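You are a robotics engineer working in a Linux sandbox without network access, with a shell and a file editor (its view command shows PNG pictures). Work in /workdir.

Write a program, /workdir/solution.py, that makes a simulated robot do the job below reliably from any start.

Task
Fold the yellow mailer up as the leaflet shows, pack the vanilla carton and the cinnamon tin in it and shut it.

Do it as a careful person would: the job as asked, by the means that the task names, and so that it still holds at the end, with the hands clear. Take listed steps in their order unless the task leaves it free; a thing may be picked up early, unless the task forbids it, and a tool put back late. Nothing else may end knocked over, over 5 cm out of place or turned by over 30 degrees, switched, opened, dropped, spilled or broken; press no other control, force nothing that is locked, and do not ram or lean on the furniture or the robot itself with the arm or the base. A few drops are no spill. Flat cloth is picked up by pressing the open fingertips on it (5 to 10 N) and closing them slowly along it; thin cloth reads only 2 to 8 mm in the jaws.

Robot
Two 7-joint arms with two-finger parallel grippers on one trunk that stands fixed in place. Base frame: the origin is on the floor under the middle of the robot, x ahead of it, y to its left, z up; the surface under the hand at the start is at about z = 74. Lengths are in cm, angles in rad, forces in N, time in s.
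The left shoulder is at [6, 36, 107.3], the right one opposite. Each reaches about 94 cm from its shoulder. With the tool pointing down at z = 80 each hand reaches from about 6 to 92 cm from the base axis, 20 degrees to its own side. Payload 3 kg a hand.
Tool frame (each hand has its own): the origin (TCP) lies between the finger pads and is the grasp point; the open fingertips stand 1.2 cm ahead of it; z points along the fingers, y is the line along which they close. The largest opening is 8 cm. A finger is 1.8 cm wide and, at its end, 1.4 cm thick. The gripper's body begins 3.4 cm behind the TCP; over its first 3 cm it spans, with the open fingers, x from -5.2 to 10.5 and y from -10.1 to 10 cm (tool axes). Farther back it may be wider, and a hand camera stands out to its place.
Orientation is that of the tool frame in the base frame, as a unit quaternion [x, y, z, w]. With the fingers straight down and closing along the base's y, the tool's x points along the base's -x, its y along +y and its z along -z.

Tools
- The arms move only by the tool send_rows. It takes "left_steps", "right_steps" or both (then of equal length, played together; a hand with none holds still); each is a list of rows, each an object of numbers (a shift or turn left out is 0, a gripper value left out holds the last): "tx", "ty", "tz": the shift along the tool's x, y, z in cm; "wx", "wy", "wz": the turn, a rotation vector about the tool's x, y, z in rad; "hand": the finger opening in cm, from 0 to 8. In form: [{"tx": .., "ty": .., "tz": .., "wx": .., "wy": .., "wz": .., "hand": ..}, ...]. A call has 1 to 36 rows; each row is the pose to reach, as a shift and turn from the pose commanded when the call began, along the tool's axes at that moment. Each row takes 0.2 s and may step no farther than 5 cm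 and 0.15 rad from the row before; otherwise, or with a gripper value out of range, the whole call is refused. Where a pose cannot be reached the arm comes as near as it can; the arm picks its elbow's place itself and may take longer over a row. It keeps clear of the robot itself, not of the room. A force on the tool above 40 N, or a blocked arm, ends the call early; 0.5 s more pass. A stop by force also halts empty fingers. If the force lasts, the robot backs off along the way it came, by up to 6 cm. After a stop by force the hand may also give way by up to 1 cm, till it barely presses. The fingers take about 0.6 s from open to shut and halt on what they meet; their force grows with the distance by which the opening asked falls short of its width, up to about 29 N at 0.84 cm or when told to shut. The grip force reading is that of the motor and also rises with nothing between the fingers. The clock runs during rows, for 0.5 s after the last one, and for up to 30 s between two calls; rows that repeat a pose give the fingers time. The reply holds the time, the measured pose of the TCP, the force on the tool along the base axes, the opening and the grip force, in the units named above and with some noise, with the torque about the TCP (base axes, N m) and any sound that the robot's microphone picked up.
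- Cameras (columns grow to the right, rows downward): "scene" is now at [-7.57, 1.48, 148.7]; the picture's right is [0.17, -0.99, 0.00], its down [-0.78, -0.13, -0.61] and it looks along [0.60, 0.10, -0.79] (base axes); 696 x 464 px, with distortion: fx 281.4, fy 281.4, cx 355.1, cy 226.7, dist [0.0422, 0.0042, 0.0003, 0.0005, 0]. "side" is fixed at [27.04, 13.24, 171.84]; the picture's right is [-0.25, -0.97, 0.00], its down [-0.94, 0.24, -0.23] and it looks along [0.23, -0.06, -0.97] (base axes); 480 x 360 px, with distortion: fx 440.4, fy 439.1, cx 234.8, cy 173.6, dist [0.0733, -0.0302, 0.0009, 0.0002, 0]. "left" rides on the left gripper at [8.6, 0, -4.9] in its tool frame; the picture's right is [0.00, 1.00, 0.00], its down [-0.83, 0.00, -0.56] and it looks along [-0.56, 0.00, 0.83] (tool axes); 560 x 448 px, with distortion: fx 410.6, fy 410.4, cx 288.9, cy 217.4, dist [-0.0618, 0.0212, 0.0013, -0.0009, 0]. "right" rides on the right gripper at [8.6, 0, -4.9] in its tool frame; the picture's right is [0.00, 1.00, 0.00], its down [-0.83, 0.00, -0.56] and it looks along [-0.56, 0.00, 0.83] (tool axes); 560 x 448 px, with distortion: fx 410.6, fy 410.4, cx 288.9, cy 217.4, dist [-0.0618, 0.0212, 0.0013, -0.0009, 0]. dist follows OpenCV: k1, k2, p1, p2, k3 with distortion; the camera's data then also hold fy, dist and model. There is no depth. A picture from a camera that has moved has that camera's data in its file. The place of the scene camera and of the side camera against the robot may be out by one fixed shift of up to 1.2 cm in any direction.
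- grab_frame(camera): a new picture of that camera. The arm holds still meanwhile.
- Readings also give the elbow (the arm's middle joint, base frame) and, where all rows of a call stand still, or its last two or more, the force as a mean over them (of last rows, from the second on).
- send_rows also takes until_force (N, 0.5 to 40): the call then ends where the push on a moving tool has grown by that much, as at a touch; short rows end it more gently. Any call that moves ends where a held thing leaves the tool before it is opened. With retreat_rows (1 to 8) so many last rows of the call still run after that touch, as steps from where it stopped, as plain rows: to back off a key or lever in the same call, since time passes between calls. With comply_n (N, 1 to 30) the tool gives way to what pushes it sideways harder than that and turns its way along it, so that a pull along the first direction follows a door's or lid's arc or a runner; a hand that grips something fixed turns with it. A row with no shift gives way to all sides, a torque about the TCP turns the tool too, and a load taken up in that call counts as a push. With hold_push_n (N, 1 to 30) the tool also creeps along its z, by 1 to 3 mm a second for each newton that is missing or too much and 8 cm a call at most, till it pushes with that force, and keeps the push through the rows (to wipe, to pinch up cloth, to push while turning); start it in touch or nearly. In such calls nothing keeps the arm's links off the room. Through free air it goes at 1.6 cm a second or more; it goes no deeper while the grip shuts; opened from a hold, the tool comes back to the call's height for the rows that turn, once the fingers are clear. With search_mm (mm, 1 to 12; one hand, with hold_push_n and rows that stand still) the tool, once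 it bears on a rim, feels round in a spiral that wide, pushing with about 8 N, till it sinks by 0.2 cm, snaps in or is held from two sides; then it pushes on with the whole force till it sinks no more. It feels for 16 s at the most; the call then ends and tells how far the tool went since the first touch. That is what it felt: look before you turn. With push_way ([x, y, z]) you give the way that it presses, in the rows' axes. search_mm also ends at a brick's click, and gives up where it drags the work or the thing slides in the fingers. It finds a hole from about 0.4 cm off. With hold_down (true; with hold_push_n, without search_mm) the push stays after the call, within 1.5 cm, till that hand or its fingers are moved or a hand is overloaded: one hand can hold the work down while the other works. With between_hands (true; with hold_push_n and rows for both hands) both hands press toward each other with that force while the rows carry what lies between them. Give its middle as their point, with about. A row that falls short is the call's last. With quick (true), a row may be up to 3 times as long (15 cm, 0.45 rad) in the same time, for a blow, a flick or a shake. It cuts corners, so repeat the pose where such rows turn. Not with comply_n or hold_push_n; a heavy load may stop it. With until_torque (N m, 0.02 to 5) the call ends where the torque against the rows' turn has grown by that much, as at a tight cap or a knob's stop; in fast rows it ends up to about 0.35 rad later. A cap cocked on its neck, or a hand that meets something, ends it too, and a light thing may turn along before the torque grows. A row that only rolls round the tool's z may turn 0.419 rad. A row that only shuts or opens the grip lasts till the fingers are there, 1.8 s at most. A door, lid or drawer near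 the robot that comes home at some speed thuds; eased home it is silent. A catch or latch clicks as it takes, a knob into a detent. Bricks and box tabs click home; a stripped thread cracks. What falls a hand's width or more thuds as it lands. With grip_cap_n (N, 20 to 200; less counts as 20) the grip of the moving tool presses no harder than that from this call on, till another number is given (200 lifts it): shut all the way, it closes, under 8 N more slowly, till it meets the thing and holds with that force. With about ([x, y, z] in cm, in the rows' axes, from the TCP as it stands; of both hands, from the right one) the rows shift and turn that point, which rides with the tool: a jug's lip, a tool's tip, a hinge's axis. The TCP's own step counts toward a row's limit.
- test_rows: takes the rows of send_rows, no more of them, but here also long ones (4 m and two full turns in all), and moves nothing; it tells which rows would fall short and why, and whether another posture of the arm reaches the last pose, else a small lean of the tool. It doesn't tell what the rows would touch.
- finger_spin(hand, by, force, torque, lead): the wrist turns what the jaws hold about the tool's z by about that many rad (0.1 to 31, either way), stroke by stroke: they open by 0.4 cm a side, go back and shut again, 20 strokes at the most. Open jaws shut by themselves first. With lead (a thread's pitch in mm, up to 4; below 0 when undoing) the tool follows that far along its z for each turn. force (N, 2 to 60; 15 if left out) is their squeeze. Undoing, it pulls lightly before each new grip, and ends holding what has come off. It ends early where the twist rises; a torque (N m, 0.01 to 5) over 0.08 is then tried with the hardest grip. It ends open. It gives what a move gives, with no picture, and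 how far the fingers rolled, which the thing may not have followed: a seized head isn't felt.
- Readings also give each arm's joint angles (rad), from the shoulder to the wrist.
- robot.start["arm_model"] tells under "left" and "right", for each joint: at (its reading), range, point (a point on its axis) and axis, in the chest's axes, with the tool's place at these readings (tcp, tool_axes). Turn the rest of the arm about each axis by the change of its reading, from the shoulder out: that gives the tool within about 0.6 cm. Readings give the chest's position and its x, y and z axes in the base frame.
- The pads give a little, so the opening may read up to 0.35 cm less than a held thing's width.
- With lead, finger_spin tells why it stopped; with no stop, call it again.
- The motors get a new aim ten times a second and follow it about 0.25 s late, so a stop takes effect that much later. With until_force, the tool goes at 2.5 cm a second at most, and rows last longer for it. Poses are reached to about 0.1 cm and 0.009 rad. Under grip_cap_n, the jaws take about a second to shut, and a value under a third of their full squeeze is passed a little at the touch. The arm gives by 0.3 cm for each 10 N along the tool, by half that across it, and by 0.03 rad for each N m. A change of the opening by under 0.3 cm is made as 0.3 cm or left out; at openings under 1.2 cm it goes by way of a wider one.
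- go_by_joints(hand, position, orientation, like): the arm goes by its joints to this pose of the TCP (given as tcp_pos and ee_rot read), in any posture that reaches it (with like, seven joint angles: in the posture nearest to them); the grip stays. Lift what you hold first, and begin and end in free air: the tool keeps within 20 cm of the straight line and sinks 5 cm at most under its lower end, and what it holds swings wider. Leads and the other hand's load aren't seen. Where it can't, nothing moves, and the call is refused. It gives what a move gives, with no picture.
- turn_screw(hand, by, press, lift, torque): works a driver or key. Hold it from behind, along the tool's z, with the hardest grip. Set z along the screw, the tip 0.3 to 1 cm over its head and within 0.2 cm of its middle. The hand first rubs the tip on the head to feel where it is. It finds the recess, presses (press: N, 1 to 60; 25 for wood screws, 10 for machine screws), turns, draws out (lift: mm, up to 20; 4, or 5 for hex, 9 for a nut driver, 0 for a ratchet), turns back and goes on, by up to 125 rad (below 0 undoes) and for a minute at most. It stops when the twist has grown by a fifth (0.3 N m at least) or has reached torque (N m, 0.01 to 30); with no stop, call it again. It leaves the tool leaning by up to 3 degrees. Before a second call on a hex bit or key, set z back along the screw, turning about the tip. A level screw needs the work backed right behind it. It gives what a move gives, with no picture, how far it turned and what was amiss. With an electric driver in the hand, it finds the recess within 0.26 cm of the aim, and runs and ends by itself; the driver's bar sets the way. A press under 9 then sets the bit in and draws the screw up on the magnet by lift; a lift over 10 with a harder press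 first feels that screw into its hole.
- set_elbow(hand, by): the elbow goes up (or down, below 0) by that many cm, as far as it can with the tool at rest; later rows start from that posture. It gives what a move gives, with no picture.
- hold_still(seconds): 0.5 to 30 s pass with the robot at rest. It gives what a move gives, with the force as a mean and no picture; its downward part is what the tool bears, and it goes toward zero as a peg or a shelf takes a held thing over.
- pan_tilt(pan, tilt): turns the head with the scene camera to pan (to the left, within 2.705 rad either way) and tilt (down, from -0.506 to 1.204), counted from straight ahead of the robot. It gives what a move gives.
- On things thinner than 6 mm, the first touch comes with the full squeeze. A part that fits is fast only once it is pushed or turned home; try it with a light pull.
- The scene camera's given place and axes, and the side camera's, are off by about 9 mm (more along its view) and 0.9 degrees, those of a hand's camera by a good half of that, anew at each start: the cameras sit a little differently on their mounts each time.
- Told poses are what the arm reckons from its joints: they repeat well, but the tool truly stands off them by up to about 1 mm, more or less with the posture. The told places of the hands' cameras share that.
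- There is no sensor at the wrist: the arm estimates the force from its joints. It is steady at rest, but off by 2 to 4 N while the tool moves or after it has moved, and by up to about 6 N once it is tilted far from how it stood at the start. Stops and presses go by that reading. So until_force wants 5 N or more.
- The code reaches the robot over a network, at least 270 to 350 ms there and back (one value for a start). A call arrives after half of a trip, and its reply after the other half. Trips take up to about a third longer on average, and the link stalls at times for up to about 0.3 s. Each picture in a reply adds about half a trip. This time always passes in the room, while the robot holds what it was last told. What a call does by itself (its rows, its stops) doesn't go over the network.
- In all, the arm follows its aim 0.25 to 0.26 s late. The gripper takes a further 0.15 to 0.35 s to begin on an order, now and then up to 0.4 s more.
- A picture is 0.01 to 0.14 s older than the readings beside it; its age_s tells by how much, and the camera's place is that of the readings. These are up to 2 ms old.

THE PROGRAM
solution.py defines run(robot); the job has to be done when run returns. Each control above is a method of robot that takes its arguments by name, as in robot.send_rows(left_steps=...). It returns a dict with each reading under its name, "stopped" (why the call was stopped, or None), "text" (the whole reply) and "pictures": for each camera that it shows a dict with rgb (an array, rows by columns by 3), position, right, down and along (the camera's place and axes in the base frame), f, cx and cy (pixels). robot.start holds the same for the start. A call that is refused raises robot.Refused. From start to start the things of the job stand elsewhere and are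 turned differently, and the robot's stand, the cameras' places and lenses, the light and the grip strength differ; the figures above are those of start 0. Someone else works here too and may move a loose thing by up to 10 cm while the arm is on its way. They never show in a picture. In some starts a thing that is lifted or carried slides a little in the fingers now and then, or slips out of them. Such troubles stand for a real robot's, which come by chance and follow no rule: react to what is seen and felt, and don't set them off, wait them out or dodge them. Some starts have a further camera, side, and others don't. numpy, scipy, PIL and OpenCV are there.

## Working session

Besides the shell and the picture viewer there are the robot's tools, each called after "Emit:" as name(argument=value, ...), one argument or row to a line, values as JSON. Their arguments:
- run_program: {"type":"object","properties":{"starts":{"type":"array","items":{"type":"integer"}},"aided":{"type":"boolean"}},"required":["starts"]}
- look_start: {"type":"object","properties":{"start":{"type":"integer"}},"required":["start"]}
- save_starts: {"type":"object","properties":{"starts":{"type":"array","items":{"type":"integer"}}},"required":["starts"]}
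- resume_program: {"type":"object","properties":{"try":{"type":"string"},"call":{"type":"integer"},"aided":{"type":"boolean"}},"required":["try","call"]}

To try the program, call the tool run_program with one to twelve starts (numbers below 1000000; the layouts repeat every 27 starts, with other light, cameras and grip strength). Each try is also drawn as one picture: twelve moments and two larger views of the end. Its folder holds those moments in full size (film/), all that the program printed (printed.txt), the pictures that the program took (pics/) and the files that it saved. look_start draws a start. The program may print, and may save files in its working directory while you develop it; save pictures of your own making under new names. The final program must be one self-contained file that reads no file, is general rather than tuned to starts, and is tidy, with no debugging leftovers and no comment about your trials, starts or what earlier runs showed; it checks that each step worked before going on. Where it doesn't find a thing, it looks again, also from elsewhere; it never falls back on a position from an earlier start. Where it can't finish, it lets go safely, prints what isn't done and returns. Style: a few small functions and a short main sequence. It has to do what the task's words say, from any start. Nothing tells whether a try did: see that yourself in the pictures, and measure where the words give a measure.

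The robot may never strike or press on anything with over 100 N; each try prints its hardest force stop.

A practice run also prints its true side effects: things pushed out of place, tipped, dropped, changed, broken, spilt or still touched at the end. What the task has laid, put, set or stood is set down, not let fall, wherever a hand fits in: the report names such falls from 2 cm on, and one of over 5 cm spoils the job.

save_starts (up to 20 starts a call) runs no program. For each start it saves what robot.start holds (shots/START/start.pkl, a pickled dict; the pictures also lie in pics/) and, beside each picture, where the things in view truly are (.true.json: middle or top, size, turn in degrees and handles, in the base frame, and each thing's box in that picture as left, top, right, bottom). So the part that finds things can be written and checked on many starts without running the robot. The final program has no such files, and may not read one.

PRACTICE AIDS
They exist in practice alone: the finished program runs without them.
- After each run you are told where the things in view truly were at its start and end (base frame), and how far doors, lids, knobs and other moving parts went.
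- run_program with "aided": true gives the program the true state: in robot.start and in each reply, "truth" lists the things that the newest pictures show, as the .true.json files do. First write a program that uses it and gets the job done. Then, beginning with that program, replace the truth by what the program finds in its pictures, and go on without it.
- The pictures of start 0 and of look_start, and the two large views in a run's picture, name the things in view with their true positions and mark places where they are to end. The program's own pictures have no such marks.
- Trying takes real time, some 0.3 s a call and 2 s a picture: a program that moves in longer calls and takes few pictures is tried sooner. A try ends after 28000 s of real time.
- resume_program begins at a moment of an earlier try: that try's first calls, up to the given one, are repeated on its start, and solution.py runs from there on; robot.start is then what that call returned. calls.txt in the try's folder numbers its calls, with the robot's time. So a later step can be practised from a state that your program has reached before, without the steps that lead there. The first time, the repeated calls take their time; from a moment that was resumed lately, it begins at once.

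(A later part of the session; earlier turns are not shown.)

View /workdir/v/m_side0.png

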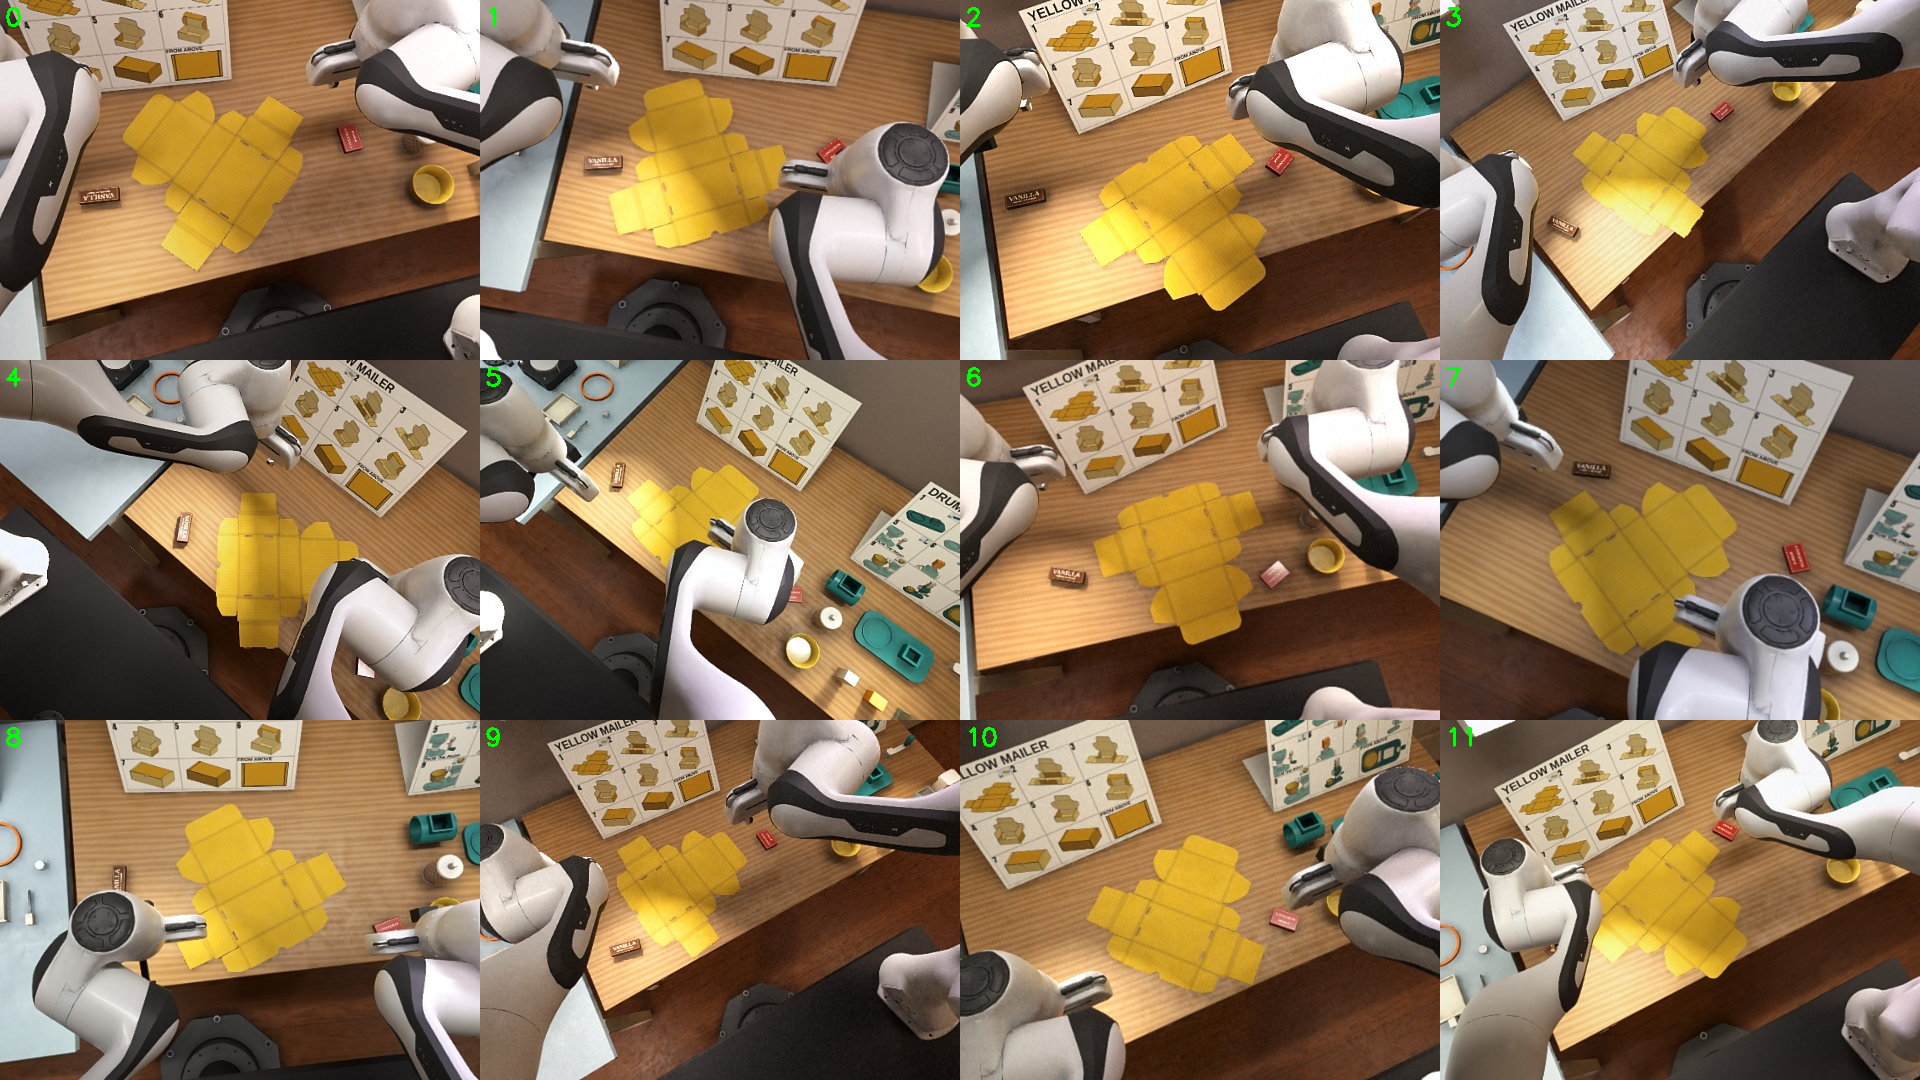

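```bash
cd /workdir; ls; python3 - <<'E'
import json,glob
for s in (0,1,2,12,22):
    T={}
    for f in glob.glob(f'shots/{s}/pics/*.true.json'):
        for t in json.load(open(f))['things']: T.setdefault(t['name'],t)
    import numpy as np
    m=T['yellow mailer']; a=np.radians(m['yaw']); R=np.array([[np.cos(a),np.sin(a)],[-np.sin(a),np.cos(a)]])
    print(s,m['centre'],m['yaw'])
    for n,t in T.items():
        if 'moves' in t and 'mailer' in n:
            f=lambda p: np.round(R@(np.array(p[:2])-m['centre'][:2]),1)
            print('  ',n,'c',f(t['centre']),'piv',f(t['pivot']),'ax',np.round(R@t['axis'][:2],1),[f(h) for h in t.get('handles',[])],t['shut_open'])
E
```

```text
ls_truth.py
pics
shots
start0
v
0 [48.8, 6.6, 74.1] -48.0
   yellow mailer right inner wall c [18.3 -0. ] piv [15.4  0. ] ax [ 0. -1.] [array([20.4,  0.1])] [90.0, 0.0]
   yellow mailer right front ear c [10.8 -8.2] piv [ 8.4 -8.4] ax [ 0. -1.] [array([12.7, -7.8])] [90.0, 0.0]
   yellow mailer right wall top c [15.1  0. ] piv [14.7 -0. ] ax [ 0. -1.] [] [90.0, 0.0]
   yellow mailer right outer wall c [11.8  0. ] piv [8.8 0. ] ax [ 0. -1.] [] [90.0, 0.0]
   yellow mailer right back ear c [10.8  8.2] piv [8.4 8.4] ax [ 0. -1.] [array([12.6,  7.9])] [90.0, 0.0]
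   yellow mailer left lid wing c [-9.9 16.6] piv [-7.7 16.4] ax [-0.  1.] [array([-12. ,  17.6])] [90.0, 0.0]
   yellow mailer front wall c [-0.1 -8.3] piv [-0.  -5.4] ax [-1. -0.] [] [90.0, 0.0]
   yellow mailer tuck flap c [-0.1 24.4] piv [-0.1 21.7] ax [1. 0.] [array([-0.1, 26.2])] [90.0, 0.0]
   yellow mailer lid c [-0.  16.6] piv [-0.  11.3] ax [1. 0.] [] [90.0, 0.0]
1 [51.3, -7.3, 74.1] -63.0
   yellow mailer right front ear c [10.8 -8.2] piv [ 8.5 -8.4] ax [-0. -1.] [array([12.7, -7.8])] [90.0, 0.0]
   yellow mailer right inner wall c [18.4 -0.1] piv [15.5 -0. ] ax [-0. -1.] [array([20.5, -0. ])] [90.0, 0.0]
   yellow mailer right wall top c [15.1 -0.1] piv [14.8 -0. ] ax [-0. -1.] [] [90.0, 0.0]
   yellow mailer right outer wall c [11.8  0. ] piv [ 8.9 -0. ] ax [-0. -1.] [] [90.0, 0.0]
   yellow mailer left lid wing c [-9.8 16.7] piv [-7.6 16.4] ax [0. 1.] [array([-11.8,  17.8])] [90.0, 0.0]
   yellow mailer right back ear c [10.9  8.2] piv [8.6 8.4] ax [-0. -1.] [array([12.7,  7.8])] [90.0, 0.0]
   yellow mailer front wall c [ 0.  -8.3] piv [-0.  -5.4] ax [-1.  0.] [] [90.0, 0.0]
   yellow mailer left back ear c [-10.8   8.3] piv [-8.5  8.5] ax [0. 1.] [array([-12.6,   7.9])] [90.0, 0.0]
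   yellow mailer lid c [ 0.1 16.5] piv [ 0.  11.3] ax [ 1. -0.] [] [90.0, 0.0]
   yellow mailer tuck flap c [ 0.1 24.4] piv [ 0.1 21.8] ax [ 1. -0.] [array([ 0.1, 26.2])] [90.0, 0.0]
2 [53.1, -8.4, 74.1] 108.0
   yellow mailer left inner wall c [-18.3  -0.1] piv [-15.4  -0.1] ax [-0.  1.] [array([-20.5,  -0.2])] [90.0, 0.0]
   yellow mailer left wall top c [-15.1  -0.1] piv [-14.8  -0.1] ax [-0.  1.] [] [90.0, 0.0]
   yellow mailer left back ear c [-10.9   8.1] piv [-8.5  8.3] ax [-0.  1.] [array([-12.7,   7.7])] [90.0, 0.0]
   yellow mailer left outer wall c [-11.8  -0.1] piv [-8.9 -0.1] ax [-0.  1.] [] [90.0, 0.0]
   yellow mailer left lid wing c [-10.   16.5] piv [-7.8 16.3] ax [-0.  1.] [array([-12.1,  17.6])] [90.0, 0.0]
   yellow mailer left front ear c [-10.8  -8.3] piv [-8.4 -8.5] ax [-0.  1.] [array([-12.7,  -8. ])] [90.0, 0.0]
   yellow mailer right front ear c [10.9 -8.2] piv [ 8.5 -8.3] ax [ 0. -1.] [array([12.7, -7.7])] [90.0, 0.0]
   yellow mailer back wall c [-0.1  8.3] piv [-0.   5.4] ax [1. 0.] [] [90.0, 0.0]
   yellow mailer lid c [-0.1 16.5] piv [-0.1 11.3] ax [1. 0.] [] [90.0, 0.0]
   yellow mailer right inner wall c [18.3  0.1] piv [15.4  0.1] ax [ 0. -1.] [array([20.5,  0.2])] [90.0, 0.0]
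12 [58.1, -1.9, 74.1] -82.0
   yellow mailer left inner wall c [-18.4   0.1] piv [-15.4   0. ] ax [0. 1.] [array([-20.5,   0.2])] [90.0, 0.0]
   yellow mailer left wall top c [-15.1   0.1] piv [-14.7   0.1] ax [0. 1.] [] [90.0, 0.0]
   yellow mailer left outer wall c [-11.8   0. ] piv [-8.9  0. ] ax [0. 1.] [] [90.0, 0.0]
   yellow mailer left front ear c [-10.9  -8.2] piv [-8.6 -8.4] ax [0. 1.] [array([-12.8,  -7.8])] [90.0, 0.0]
   yellow mailer left back ear c [-10.9   8.3] piv [-8.4  8.5] ax [0. 1.] [array([-12.6,   7.8])] [90.0, 0.0]
   yellow mailer right inner wall c [18.3 -0.1] piv [15.4 -0.1] ax [-0. -1.] [array([20.5, -0.2])] [90.0, 0.0]
   yellow mailer right wall top c [15.  -0.1] piv [14.7 -0.2] ax [-0. -1.] [] [90.0, 0.0]
   yellow mailer left lid wing c [-9.8 16.6] piv [-7.6 16.4] ax [0. 1.] [array([-11.7,  17.7])] [90.0, 0.0]
   yellow mailer right outer wall c [11.8 -0.1] piv [ 8.8 -0.1] ax [-0. -1.] [] [90.0, 0.0]
22 [51.7, -6.1, 74.1] -86.0
   yellow mailer left inner wall c [-18.3  -0. ] piv [-15.4  -0. ] ax [-0.  1.] [array([-20.4,   0. ])] [90.0, 0.0]
   yellow mailer left wall top c [-15.1   0.1] piv [-14.7   0. ] ax [-0.  1.] [] [90.0, 0.0]
   yellow mailer right inner wall c [18.3 -0.1] piv [15.4 -0.1] ax [ 0. -1.] [array([20.4, -0.1])] [90.0, 0.0]
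   yellow mailer left back ear c [-10.9   8.2] piv [-8.5  8.4] ax [-0.  1.] [array([-12.7,   7.8])] [90.0, 0.0]
   yellow mailer right wall top c [15. -0.] piv [14.7 -0.1] ax [ 0. -1.] [] [90.0, 0.0]
   yellow mailer left outer wall c [-11.8   0. ] piv [-8.8  0. ] ax [-0.  1.] [] [90.0, 0.0]
   yellow mailer right back ear c [10.9  8.2] piv [8.5 8.3] ax [ 0. -1.] [array([12.7,  7.7])] [90.0, 0.0]
   yellow mailer right outer wall c [11.8 -0.1] piv [ 8.8 -0.1] ax [ 0. -1.] [] [90.0, 0.0]
   yellow mailer left lid wing c [-9.9 16.6] piv [-7.7 16.4] ax [-0.  1.] [array([-11.9,  17.7])] [90.0, 0.0]
   yellow mailer right lid wing c [ 9.9 16.6] piv [ 7.8 16.3] ax [ 0. -1.] [array([12. , 17.6])] [90.0, 0.0]
   yellow mailer left front ear c [-10.9  -8.3] piv [-8.5 -8.4] ax [-0.  1.] [array([-12.8,  -7.8])] [90.0, 0.0]
   yellow mailer right front ear c [10.8 -8.3] piv [ 8.4 -8.5] ax [ 0. -1.] [array([12.7, -7.9])] [90.0, 0.0]
```

```bash
cd /workdir; mkdir -p dev; cat > dev/lib0.py <<'E'
import numpy as np, cv2, pickle
from scipy.spatial.transform import Rotation as Rot
DOWN=np.diag([-1.,1.,-1.])
def Rz(a): return Rot.from_rotvec([0,0,a]).as_matrix()
def Rv(v): return Rot.from_rotvec(v).as_matrix()
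class Arms:
    def __init__(s,robot):
        s.r=robot; s.last=robot.start; s.cmd={}
        for h in ('left','right'): s.sync(h)
    def sync(s,h):
        s.cmd[h]=(np.array(s.last[h+'_tcp_pos'],float),Rot.from_quat(s.last[h+'_ee_rot']).as_matrix())
    def move(s,h,p,R,hand=None,step=4.0,**kw):
        p0,R0=s.cmd[h]; p=np.array(p,float)
        w=Rot.from_matrix(R0.T@R).as_rotvec()
        n=int(max(1,np.ceil(np.linalg.norm(p-p0)/step),np.ceil(np.linalg.norm(w)/0.13)))
        rows=[]
        for i in range(1,n+1):
            t=R0.T@(p-p0)*i/n; r=dict(zip(('tx','ty','tz','wx','wy','wz'),map(float,[*t,*(w*i/n)])))
            if hand is not None: r['hand']=hand
            rows.append(r)
        s.last=s.r.send_rows(**{h+'_steps':rows},**kw)
        s.cmd[h]=(p,R)
        if s.last['stopped']: print('stopped',s.last['stopped']); s.sync(h)
        return s.last
    def grab(s,cam,name=None):
        pic=s.r.grab_frame(camera=cam)['pictures'][cam]
        if name: pickle.dump(pic,open(name+'.pkl','wb'))
        return pic
E
cat dev/lib0.py > solution.py; cat >> solution.py <<'E'
def run(robot):
    A=Arms(robot)
    r=A.move('left',[60,20,104],Rv([0,-0.35,0])@DOWN); print(r['text'], list(r['pictures']), r.keys())
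    A.grab('left','leaf0')
    for i,(y,z,x) in enumerate([(31,96,68),(21,96,68),(11,96,68),(31,88,66),(21,88,66),(11,88,66)]):
        A.move('left',[x,y,z],Rv([0,-0.45,0])@DOWN); A.grab('left',f'leaf{i+1}')
    Rl=Rv([0,0.596,0])@DOWN
    A.move('left',[50,25,104],DOWN)
    A.move('right',[50,-35,104],DOWN)
    for i,(x,y,z) in enumerate([(45,10,108),(52,18,92),(38,16,92),(40,2,92),(52,0,92)]):
        r=A.move('left',[x,y,z],Rl); print(r['left_tcp_pos'],r['t']); A.grab('left',f'blank{i}')
E
```

```text
(no output)
```

Emit:
run_program(
  starts=[0],
  aided=true,
)

```text
start 0: the program ran to its end; ended at 35 s after 26 calls; force stops 0; side effects: none; picture: runs/003_start0/film.png
truly, at the start (base frame, cm): yellow mailer middle [48.8, 6.6, 74.1], turned -48.0 degrees; vanilla carton middle [51.8, 36.4, 74.8], turned 83.0 degrees; yellow mailer inside top [49.1, 6.9, 74.3], turned -48.0 degrees; cinnamon tin middle [51.8, -21.0, 74.8], turned 1.0 degrees; grater housing middle [57.5, -34.0, 79.0], turned -90.0 degrees; shredding drum middle [47.5, -34.5, 79.5], turned -90.0 degrees; yellow mailer right inner wall middle [61.0, -7.0, 74.1], turned to 0.0 degrees (shut 90.0, open 0.0); yellow mailer right front ear middle [49.9, -6.9, 74.1], turned to -0.0 degrees (shut 90.0, open 0.0); yellow mailer right wall top middle [58.9, -4.6, 74.1], turned to 0.0 degrees (shut 90.0, open 0.0); yellow mailer right outer wall middle [56.7, -2.1, 74.1], turned to -0.0 degrees (shut 90.0, open 0.0); yellow mailer right back ear middle [62.1, 4.1, 74.1], turned to 0.0 degrees (shut 90.0, open 0.0); yellow mailer left lid wing middle [54.5, 25.1, 74.1], turned to 0.0 degrees (shut 90.0, open 0.0); yellow mailer front wall middle [42.6, 1.1, 74.1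], turned to 0.0 degrees (shut 90.0, open 0.0); yellow dish middle [37.0, -34.0, 76.1], turned -90.0 degrees; yellow mailer tuck flap middle [66.9, 23.0, 74.1], turned to -0.0 degrees (shut 90.0, open 0.0); yellow mailer lid middle [61.1, 17.7, 74.1], turned to -0.0 degrees (shut 90.0, open 0.0)
truly, at the end (base frame, cm): yellow mailer middle [48.8, 6.6, 74.1], turned -48.0 degrees; vanilla carton middle [51.8, 36.4, 74.8], turned 83.0 degrees; yellow mailer inside top [49.1, 6.9, 74.3], turned -48.0 degrees; cinnamon tin middle [51.8, -21.0, 74.8], turned 1.0 degrees; yellow mailer right outer wall middle [56.7, -2.1, 74.1], turned to -0.0 degrees (shut 90.0, open 0.0); yellow mailer right front ear middle [49.9, -6.9, 74.1], turned to -0.0 degrees (shut 90.0, open 0.0); yellow mailer right wall top middle [58.9, -4.6, 74.1], turned to 0.0 degrees (shut 90.0, open 0.0); yellow mailer front wall middle [42.6, 1.1, 74.1], turned to 0.0 degrees (shut 90.0, open 0.0); yellow mailer right back ear middle [62.1, 4.1, 74.1], turned to 0.0 degrees (shut 90.0, open 0.0); yellow mailer right inner wall middle [61.0, -7.0, 74.1], turned to 0.0 degrees (shut 90.0, open 0.0); yellow mailer back wall middle [55.0, 12.2, 74.1], turned to -0.0 degrees (shut 90.0, open 0.0); shredding drum middle [47.5, -34.5, 79.5], turned -90.0 degrees; yellow mailer left front ear middle [35.4, 9.2, 74.1], turned to -0.0 degrees (shut 90.0, open 0.0); yellow mailer right lid wing middle [67.7, 10.4, 74.1], turned to 0.0 degrees (shut 90.0, open 0.0); yellow mailer left outer wall middle [40.9, 15.4, 74.1], turned to -0.0 degrees (shut 90.0, open 0.0); grater housing middle [57.5, -34.0, 79.0], turned -90.0 degrees
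truly, parts that move: yellow mailer right inner wall turns from 90 (shut) to 0 (open) degrees: 0 at the start, 0 to 0 on the way, 0 at the end; yellow mailer right front ear turns from 90 (shut) to 0 (open) degrees: -0 at the start, -0 to -0 on the way, -0 at the end; yellow mailer right wall top turns from 90 (shut) to 0 (open) degrees: 0 at the start, 0 to 0 on the way, 0 at the end; yellow mailer right outer wall turns from 90 (shut) to 0 (open) degrees: -0 at the start, -0 to -0 on the way, -0 at the end; yellow mailer right back ear turns from 90 (shut) to 0 (open) degrees: 0 at the start, 0 to 0 on the way, 0 at the end; yellow mailer left lid wing turns from 90 (shut) to 0 (open) degrees: 0 at the start, 0 to 0 on the way, 0 at the end; yellow mailer front wall turns from 90 (shut) to 0 (open) degrees: 0 at the start, 0 to 0 on the way, 0 at the end; yellow mailer tuck flap turns from 90 (shut) to 0 (open) degrees: -0 at the start, -0 to -0 on the way, -0 at the end
t: 1.6
left_tcp_pos: [59.97, 19.92, 104.0]
left_ee_rot: [-0.001, 0.985, 0.003, 0.174]
left_contact_force: [-1.1, 1.2, 0.4]
left_ft_torque: [-0.24, 0.05, -0.09]
left_gripper_width: 8.01
left_gripper_force: 0.0
left_joint angles: [0.136, -0.049, 0.166, 2.323, -0.195, 0.541, 0.457]
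left_elbow: [12.3, 33.82, 139.29]
right_tcp_pos: [56.01, -17.1, 99.96]
right_ee_rot: [0.0, 1.0, 0.0, 0.0]
right_contact_force: [0.1, -0.5, -0.8]
right_ft_torque: [0.05, 0.04, 0.03]
right_gripper_width: 8.01
right_gripper_force: 0.1
right_joint angles: [0.276, 0.045, 0.086, 2.208, -0.005, 0.888, 0.363]
right_elbow: [15.11, -32.7, 138.5]
left joints allow a turn about the tool's z of: [4.014, -1.571]
chest position: [-0.01, 0.02, 107.31]
chest axes: [[1.0, 0.0, 0.0001], [0.0, 1.0, -0.0002], [-0.0001, 0.0002, 1.0]]
head pan, tilt: [0.168, 0.918] [] dict_keys(['stopped', 'text', 't', 'left_tcp_pos', 'left_ee_rot', 'left_contact_force', 'left_ft_torque', 'left_gripper_width', 'left_gripper_force', 'left_joint angles', 'left_elbow', 'right_tcp_pos', 'right_ee_rot', 'right_contact_force', 'right_ft_torque', 'right_gripper_width', 'right_gripper_force', 'right_joint angles', 'right_elbow', "left joints allow a turn about the tool's z of", 'chest position', 'chest axes', 'head pan, tilt', 'truth', 'pictures'])
[44.98, 9.96, 108.03] 23.4
[51.97, 17.92, 92.03] 25.9
[37.88, 16.03, 91.98] 28.0
[39.97, 2.14, 92.01] 30.9
[51.92, 0.01, 92.01] 33.9
```

```bash
cd /workdir; ls runs/003_start0 runs/003_start0/*/ | head -80; cat runs/003_start0/calls.txt | head -12; python3 - <<'E'
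import pickle,cv2,numpy as np,glob
d='runs/003_start0/'
f=lambda n: pickle.load(open(glob.glob(d+'**/'+n+'.pkl',recursive=True)[0],'rb'))['rgb'][::-1,::-1,::-1]
cv2.imwrite('v/leaf.png',np.vstack([np.hstack([f(f'leaf{i}') for i in (1,2,3)]),np.hstack([f(f'leaf{i}') for i in (4,5,6)])]))
cv2.imwrite('v/blank.png',np.vstack([np.hstack([f(n) for n in ('leaf0','blank0','blank1')]),np.hstack([f(f'blank{i}') for i in (2,3,4)])]))
E
```

```text
runs/003_start0:
blank0.pkl
blank1.pkl
blank2.pkl
blank3.pkl
blank4.pkl
calls.txt
film
film.png
leaf0.pkl
leaf1.pkl
leaf2.pkl
leaf3.pkl
leaf4.pkl
leaf5.pkl
leaf6.pkl
pics
printed.txt
solution.py

runs/003_start0/film/:
00_0s.png
01_6s.png
02_6s.png
03_11s.png
04_11s.png
05_16s.png
06_16s.png
07_23s.png
08_23s.png
09_31s.png
10_31s.png
11_35s.png

runs/003_start0/pics/:
000_left.json
000_left.png
000_right.json
000_right.png
000_scene.json
000_scene.png
000_side.json
000_side.png
002_left.json
002_left.png
004_left.json
004_left.png
007_left.json
007_left.png
009_left.json
009_left.png
012_left.json
012_left.png
014_left.json
014_left.png
016_left.json
016_left.png
022_left.json
022_left.png
024_left.json
024_left.png
026_left.json
026_left.png
029_left.json
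029_left.png
031_left.json
031_left.png
1 1.6 s send_rows
2 2.0 s grab_frame
3 3.8 s send_rows
4 4.1 s grab_frame
5 5.8 s send_rows
6 6.1 s grab_frame
7 7.7 s send_rows
8 8.1 s grab_frame
9 11.1 s send_rows
10 11.4 s grab_frame
11 13.0 s send_rows
12 13.4 s grab_frame
```

View /workdir/v/leaf.png

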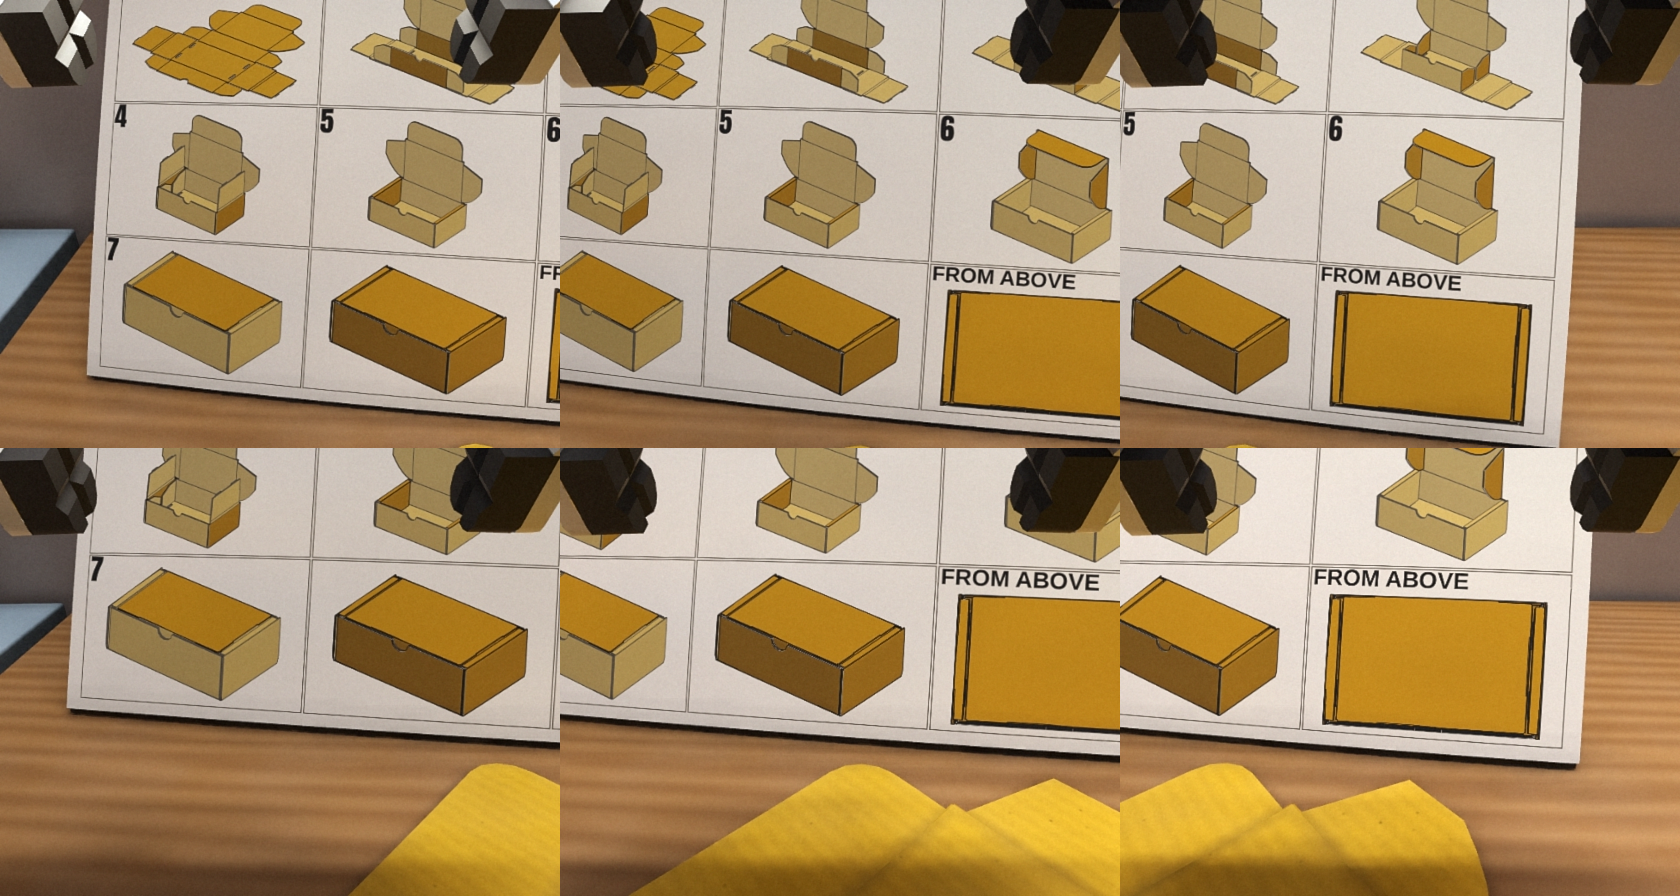

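View /workdir/v/blank.png

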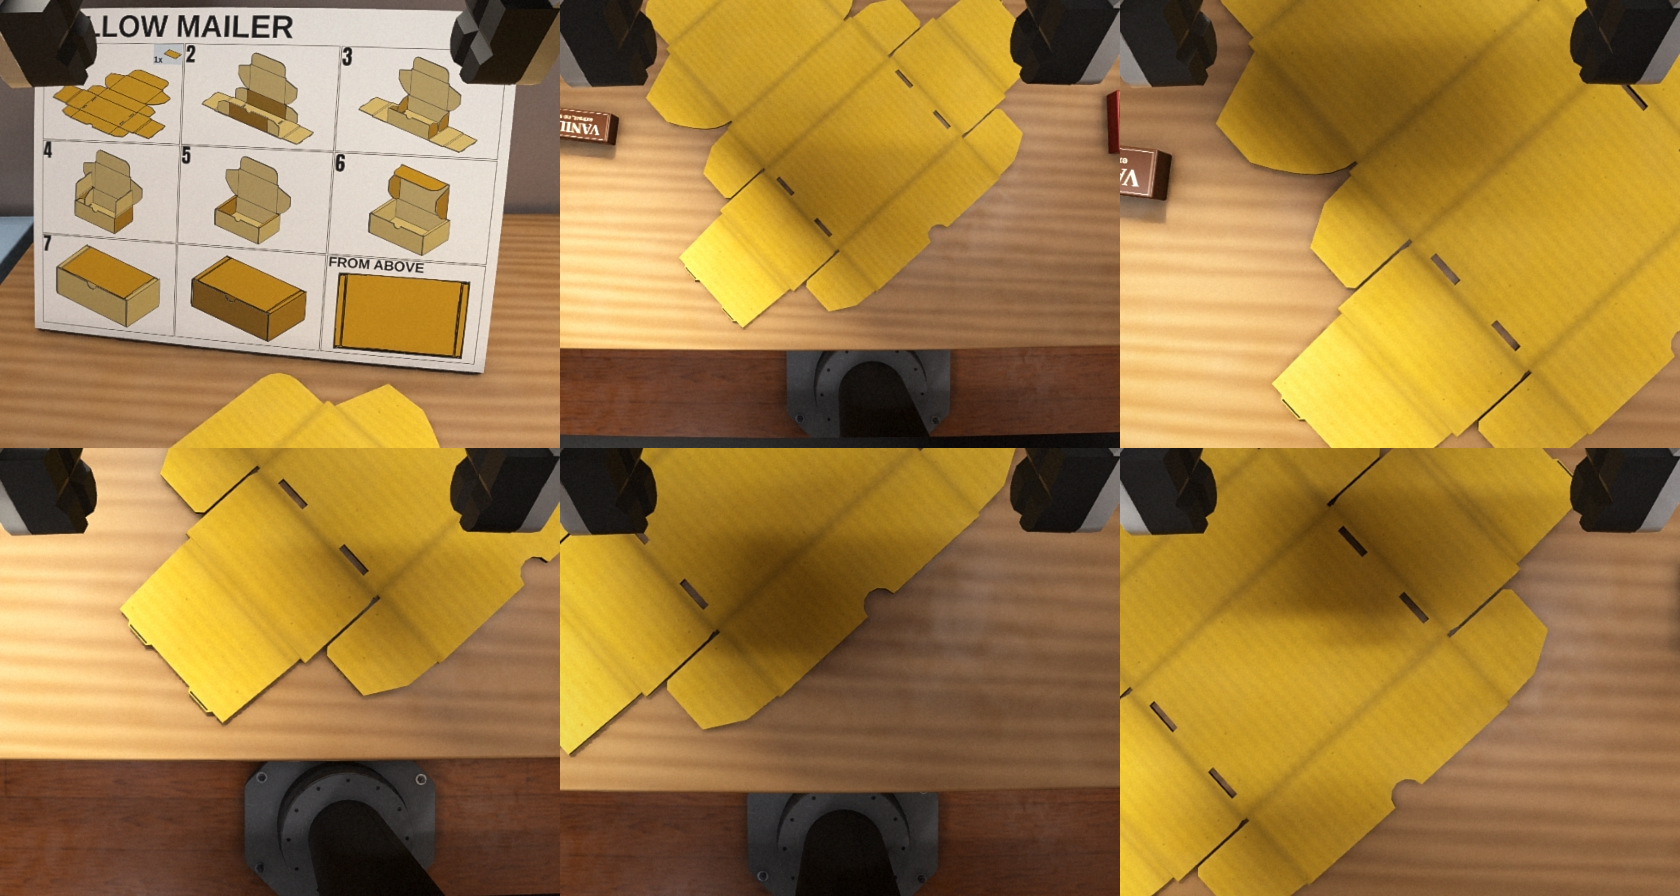

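```bash
cd /workdir; cat > dev/viz.py <<'E'
import pickle,cv2,numpy as np,glob,json
def project(pic,P):
    P=np.asarray(P,float)-pic['position']
    x=P@pic['right']/(P@pic['along']); y=P@pic['down']/(P@pic['along'])
    k1,k2,p1,p2,k3=pic['dist']; r2=x*x+y*y; f=1+k1*r2+k2*r2**2+k3*r2**3
    xd=x*f+2*p1*x*y+p2*(r2+2*x*x); yd=y*f+p1*(r2+2*y*y)+2*p2*x*y
    return np.stack([pic['f']*xd+pic['cx'],pic['fy']*yd+pic['cy']],-1)
def rect(pic,c,yaw,z,ext,res):
    u=np.arange(ext[0],ext[1],res); v=np.arange(ext[3],ext[2],-res); U,V=np.meshgrid(u,v)
    a=np.radians(yaw); P=np.stack([c[0]+U*np.cos(a)-V*np.sin(a),c[1]+U*np.sin(a)+V*np.cos(a),U*0+z],-1)
    m=project(pic,P).astype(np.float32)
    return cv2.remap(np.ascontiguousarray(pic['rgb'][:,:,::-1]),m[...,0],m[...,1],cv2.INTER_CUBIC)
def grid(im,ext,res):
    for u in range(int(np.ceil(ext[0])),int(ext[1])+1):
        x=int(round((u-ext[0])/res))
        for v in range(int(np.ceil(ext[2])),int(ext[3])+1):
            y=int(round((ext[3]-v)/res)); cv2.circle(im,(x,y),2 if u%5==0 and v%5==0 else 1,(255,0,0),-1)
        if u%2==0: cv2.putText(im,str(u),(x-6,12),0,0.4,(255,255,255),1)
    for v in range(int(np.ceil(ext[2])),int(ext[3])+1,2):
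        y=int(round((ext[3]-v)/res)); cv2.putText(im,str(v),(0,y+4),0,0.4,(255,255,255),1)
    return im
def load(d,n): return pickle.load(open(f'{d}/{n}.pkl','rb'))
E
python3 - <<'E'
import sys; sys.path.insert(0,'dev')
from viz import *
d='runs/003_start0'
ext=(-24,4,-14,30);res=0.04
a=grid(rect(load(d,'blank0'),(48.8,6.6),-48,74.3,ext,res),ext,res)
b=grid(rect(load(d,'blank2'),(48.8,6.6),-48,74.3,ext,res),ext,res)
ext=(-16,4,-14,30)
c=grid(rect(load(d,'leaf0'),(48.8,6.6),-48,74.3,ext,res),ext,res)
cv2.imwrite('v/rect.png',np.hstack([a,b,c]))
E
```

```text
(no output)
```

View /workdir/v/rect.png

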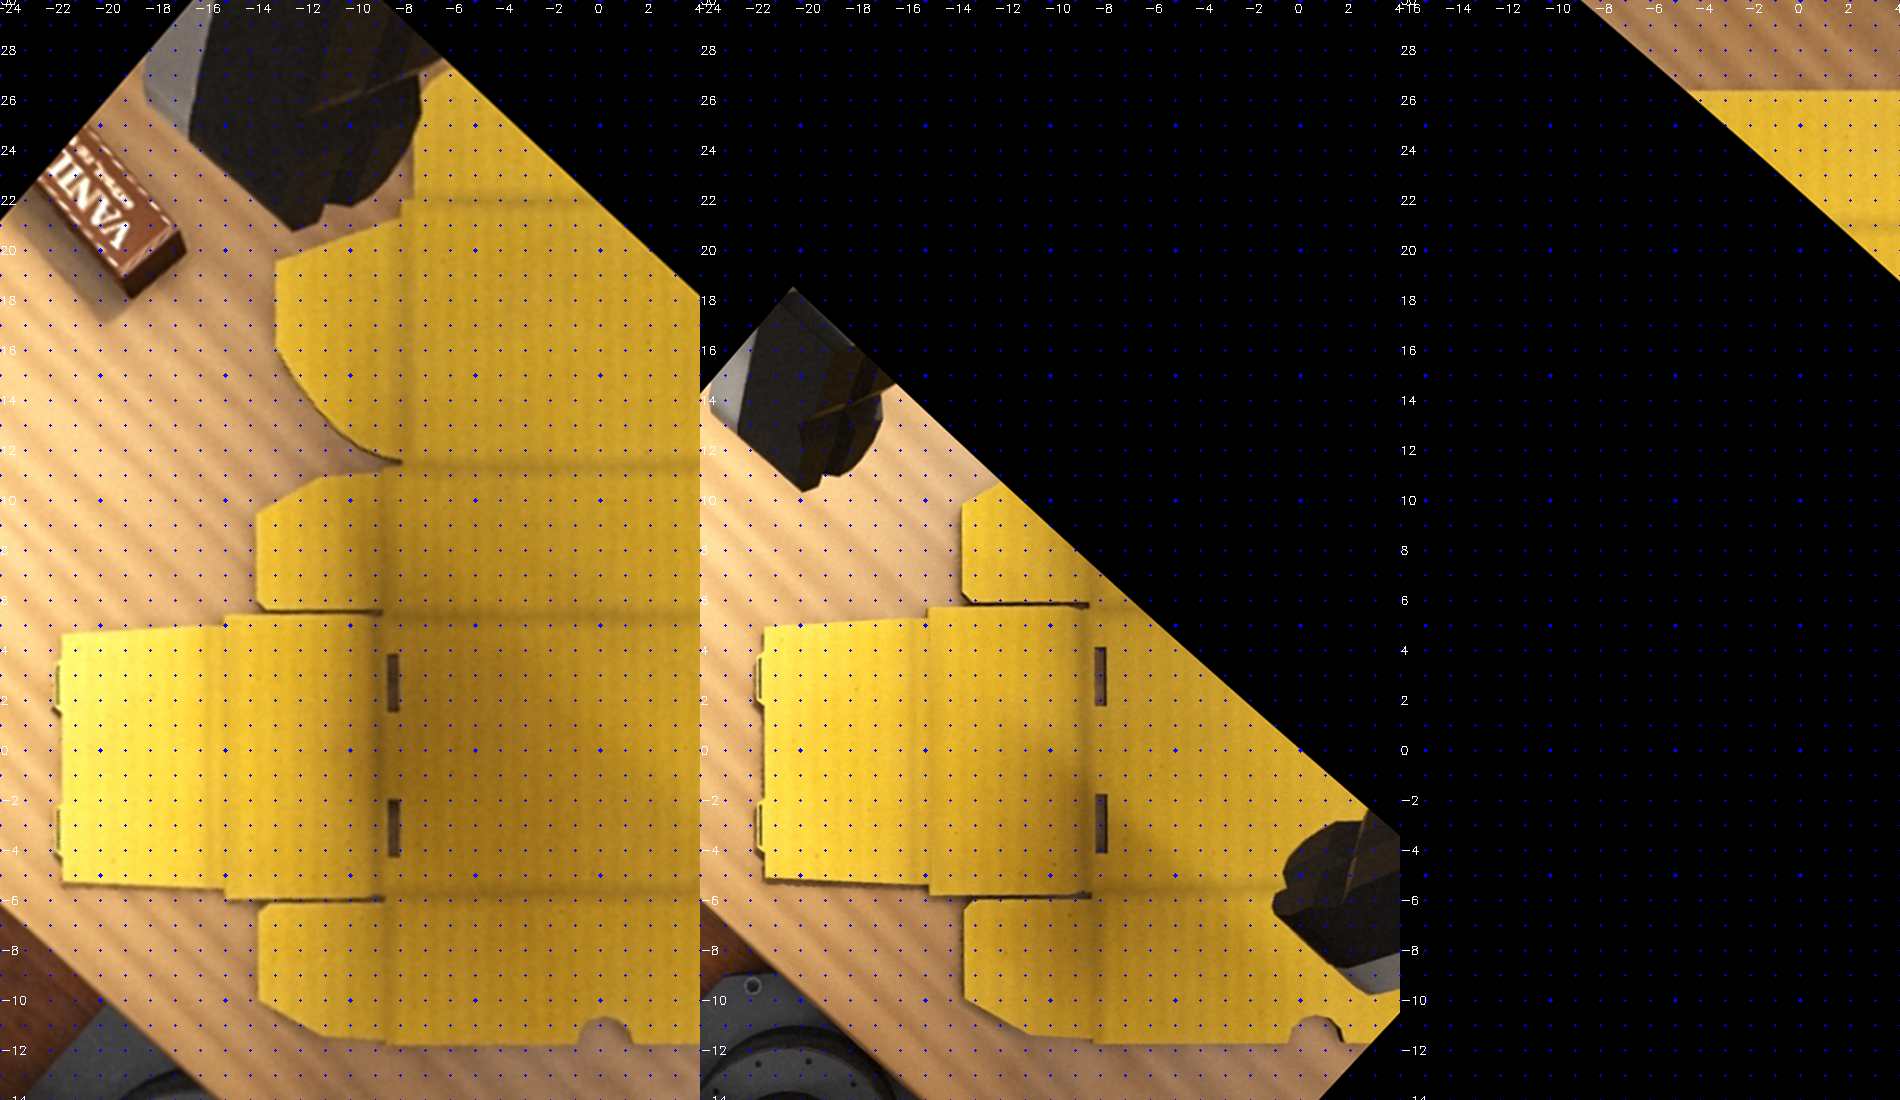

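```bash
cd /workdir
cat dev/lib0.py > solution.py; cat >> solution.py <<'E'
def camR(along,down):
    along=np.array(along,float); along/=np.linalg.norm(along); down=np.array(down,float); down-=along*(down@along); down/=np.linalg.norm(down)
    right=np.cross(down,along)
    Ct=np.array([[0,1,0],[-0.8273,0,-0.5617],[-0.5617,0,0.8273]]).T
    return np.stack([right,down,along],1)@Ct.T
def run(robot):
    A=Arms(robot)
    A.move('right',[50,-12,104],DOWN)
    R=camR([0,-1,0],[0,0,1]); c=np.array([50,22,104.])
    r=robot.go_by_joints(hand='left',position=list(c-R@[8.6,0,-4.9]),orientation=list(Rot.from_matrix(R).as_quat())); A.last=r; A.sync('left')
    def shot(n):
        p=A.grab('left'); p['tool']=A.cmd['right']; pickle.dump(p,open(n+'.pkl','wb'))
    shot('h0')
    A.move('right',[50,-12,104],Rz(1.5708)@DOWN); shot('h1')
    A.move('right',[50,-12,104],Rz(1.5708)@DOWN,hand=0);A.move('right',[50,-12,104],Rz(1.5708)@DOWN,hand=0); shot('h2')
    A.move('right',[50,2,104],Rz(1.5708)@DOWN); shot('h3')
    A.move('right',[50,-12,104],Rz(1.5708)@DOWN)
    A.move('right',[50,-12,104],DOWN)
    A.move('right',[50,-2,104],DOWN); shot('h4')
    A.move('right',[50,-12,104],DOWN)
    A.move('right',[50,-12,104],Rv([0.9,0,0])@DOWN,hand=4); shot('h5')
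E
```

```text
(no output)
```

Emit:
run_program(
  starts=[0],
)

```text
start 0: the program ran to its end; ended at 29 s after 17 calls; force stops 0; side effects: none; picture: runs/004_start0/film.png
truly, at the start (base frame, cm): yellow mailer middle [48.8, 6.6, 74.1], turned -48.0 degrees; vanilla carton middle [51.8, 36.4, 74.8], turned 83.0 degrees; yellow mailer inside top [49.1, 6.9, 74.3], turned -48.0 degrees; cinnamon tin middle [51.8, -21.0, 74.8], turned 1.0 degrees; grater housing middle [57.5, -34.0, 79.0], turned -90.0 degrees; shredding drum middle [47.5, -34.5, 79.5], turned -90.0 degrees; yellow mailer right inner wall middle [61.0, -7.0, 74.1], turned to 0.0 degrees (shut 90.0, open 0.0); yellow mailer right front ear middle [49.9, -6.9, 74.1], turned to -0.0 degrees (shut 90.0, open 0.0); yellow mailer right wall top middle [58.9, -4.6, 74.1], turned to 0.0 degrees (shut 90.0, open 0.0); yellow mailer right outer wall middle [56.7, -2.1, 74.1], turned to -0.0 degrees (shut 90.0, open 0.0); yellow mailer right back ear middle [62.1, 4.1, 74.1], turned to 0.0 degrees (shut 90.0, open 0.0); yellow mailer left lid wing middle [54.5, 25.1, 74.1], turned to 0.0 degrees (shut 90.0, open 0.0); yellow mailer front wall middle [42.6, 1.1, 74.1], turned to 0.0 degrees (shut 90.0, open 0.0); yellow dish middle [37.0, -34.0, 76.1], turned -90.0 degrees; yellow mailer tuck flap middle [66.9, 23.0, 74.1], turned to -0.0 degrees (shut 90.0, open 0.0); yellow mailer lid middle [61.1, 17.7, 74.1], turned to -0.0 degrees (shut 90.0, open 0.0)
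truly, at the end (base frame, cm): yellow mailer middle [48.8, 6.6, 74.1], turned -48.0 degrees; vanilla carton middle [51.8, 36.4, 74.8], turned 83.0 degrees; yellow mailer inside top [49.1, 6.9, 74.3], turned -48.0 degrees; cinnamon tin middle [51.8, -21.0, 74.8], turned 1.0 degrees; yellow mailer right front ear middle [49.9, -6.9, 74.1], turned to -0.0 degrees (shut 90.0, open 0.0); yellow mailer right wall top middle [58.9, -4.6, 74.1], turned to 0.0 degrees (shut 90.0, open 0.0); yellow mailer right outer wall middle [56.7, -2.1, 74.1], turned to -0.0 degrees (shut 90.0, open 0.0); yellow mailer right inner wall middle [61.0, -7.0, 74.1], turned to 0.0 degrees (shut 90.0, open 0.0); shredding drum middle [47.5, -34.5, 79.5], turned -90.0 degrees; yellow mailer front wall middle [42.6, 1.1, 74.1], turned to 0.0 degrees (shut 90.0, open 0.0); grater housing middle [57.5, -34.0, 79.0], turned -90.0 degrees; yellow mailer back wall middle [55.0, 12.2, 74.1], turned to -0.0 degrees (shut 90.0, open 0.0); yellow mailer left back ear middle [47.6, 20.2, 74.1], turned to 0.0 degrees (shut 90.0, open 0.0); yellow mailer left outer wall middle [40.9, 15.4, 74.1], turned to -0.0 degrees (shut 90.0, open 0.0); yellow mailer right back ear middle [62.1, 4.1, 74.1], turned to 0.0 degrees (shut 90.0, open 0.0); yellow mailer lid middle [61.1, 17.7, 74.1], turned to -0.0 degrees (shut 90.0, open 0.0)
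truly, parts that move: yellow mailer right inner wall turns from 90 (shut) to 0 (open) degrees: 0 at the start, 0 to 0 on the way, 0 at the end; yellow mailer right front ear turns from 90 (shut) to 0 (open) degrees: -0 at the start, -0 to -0 on the way, -0 at the end; yellow mailer right wall top turns from 90 (shut) to 0 (open) degrees: 0 at the start, 0 to 0 on the way, 0 at the end; yellow mailer right outer wall turns from 90 (shut) to 0 (open) degrees: -0 at the start, -0 to -0 on the way, -0 at the end; yellow mailer right back ear turns from 90 (shut) to 0 (open) degrees: 0 at the start, 0 to 0 on the way, 0 at the end; yellow mailer left lid wing turns from 90 (shut) to 0 (open) degrees: 0 at the start, 0 to 0 on the way, 0 at the end; yellow mailer front wall turns from 90 (shut) to 0 (open) degrees: 0 at the start, 0 to 0 on the way, 0 at the end; yellow mailer tuck flap turns from 90 (shut) to 0 (open) degrees: -0 at the start, -0 to -0 on the way, -0 at the end
```

```bash
cd /workdir; cat >> dev/viz.py <<'E'
def rect3(pic,o,eu,ev,ext,res):
    u=np.arange(ext[0],ext[1],res); v=np.arange(ext[3],ext[2],-res); U,V=np.meshgrid(u,v)
    P=np.array(o)+U[...,None]*np.array(eu)+V[...,None]*np.array(ev)
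    m=project(pic,P).astype(np.float32)
    return cv2.remap(np.ascontiguousarray(pic['rgb'][:,:,::-1]),m[...,0],m[...,1],cv2.INTER_CUBIC)
def gam(im,g=0.6): return (255*(im/255.)**g).astype(np.uint8)
E
python3 - <<'E'
import sys; sys.path.insert(0,'dev')
from viz import *
d='runs/004_start0'
ext=(-12,12,-3,17);res=0.04
o=[]
for n,ax in (('h0',0),('h1',1),('h2',1)):
    p=load(d,n); t,R=p['tool']; o.append(grid(gam(rect3(p,t,R[:,ax],-R[:,2],ext,res)),ext,res))
ext=(-6,6,-3,7);res=0.02;o2=[]
for n,ax in (('h4',0),('h3',1)):
    p=load(d,n); t,R=p['tool']; o2.append(grid(gam(rect3(p,t,R[:,ax],-R[:,2],ext,res)),ext,res))
o2.append(cv2.resize(gam(load(d,'h5')['rgb'][::-1,::-1,::-1]),(600,500)))
cv2.imwrite('v/hand.png',np.vstack([np.hstack(o),np.hstack(o2)]))
E
```

```text
(no output)
```

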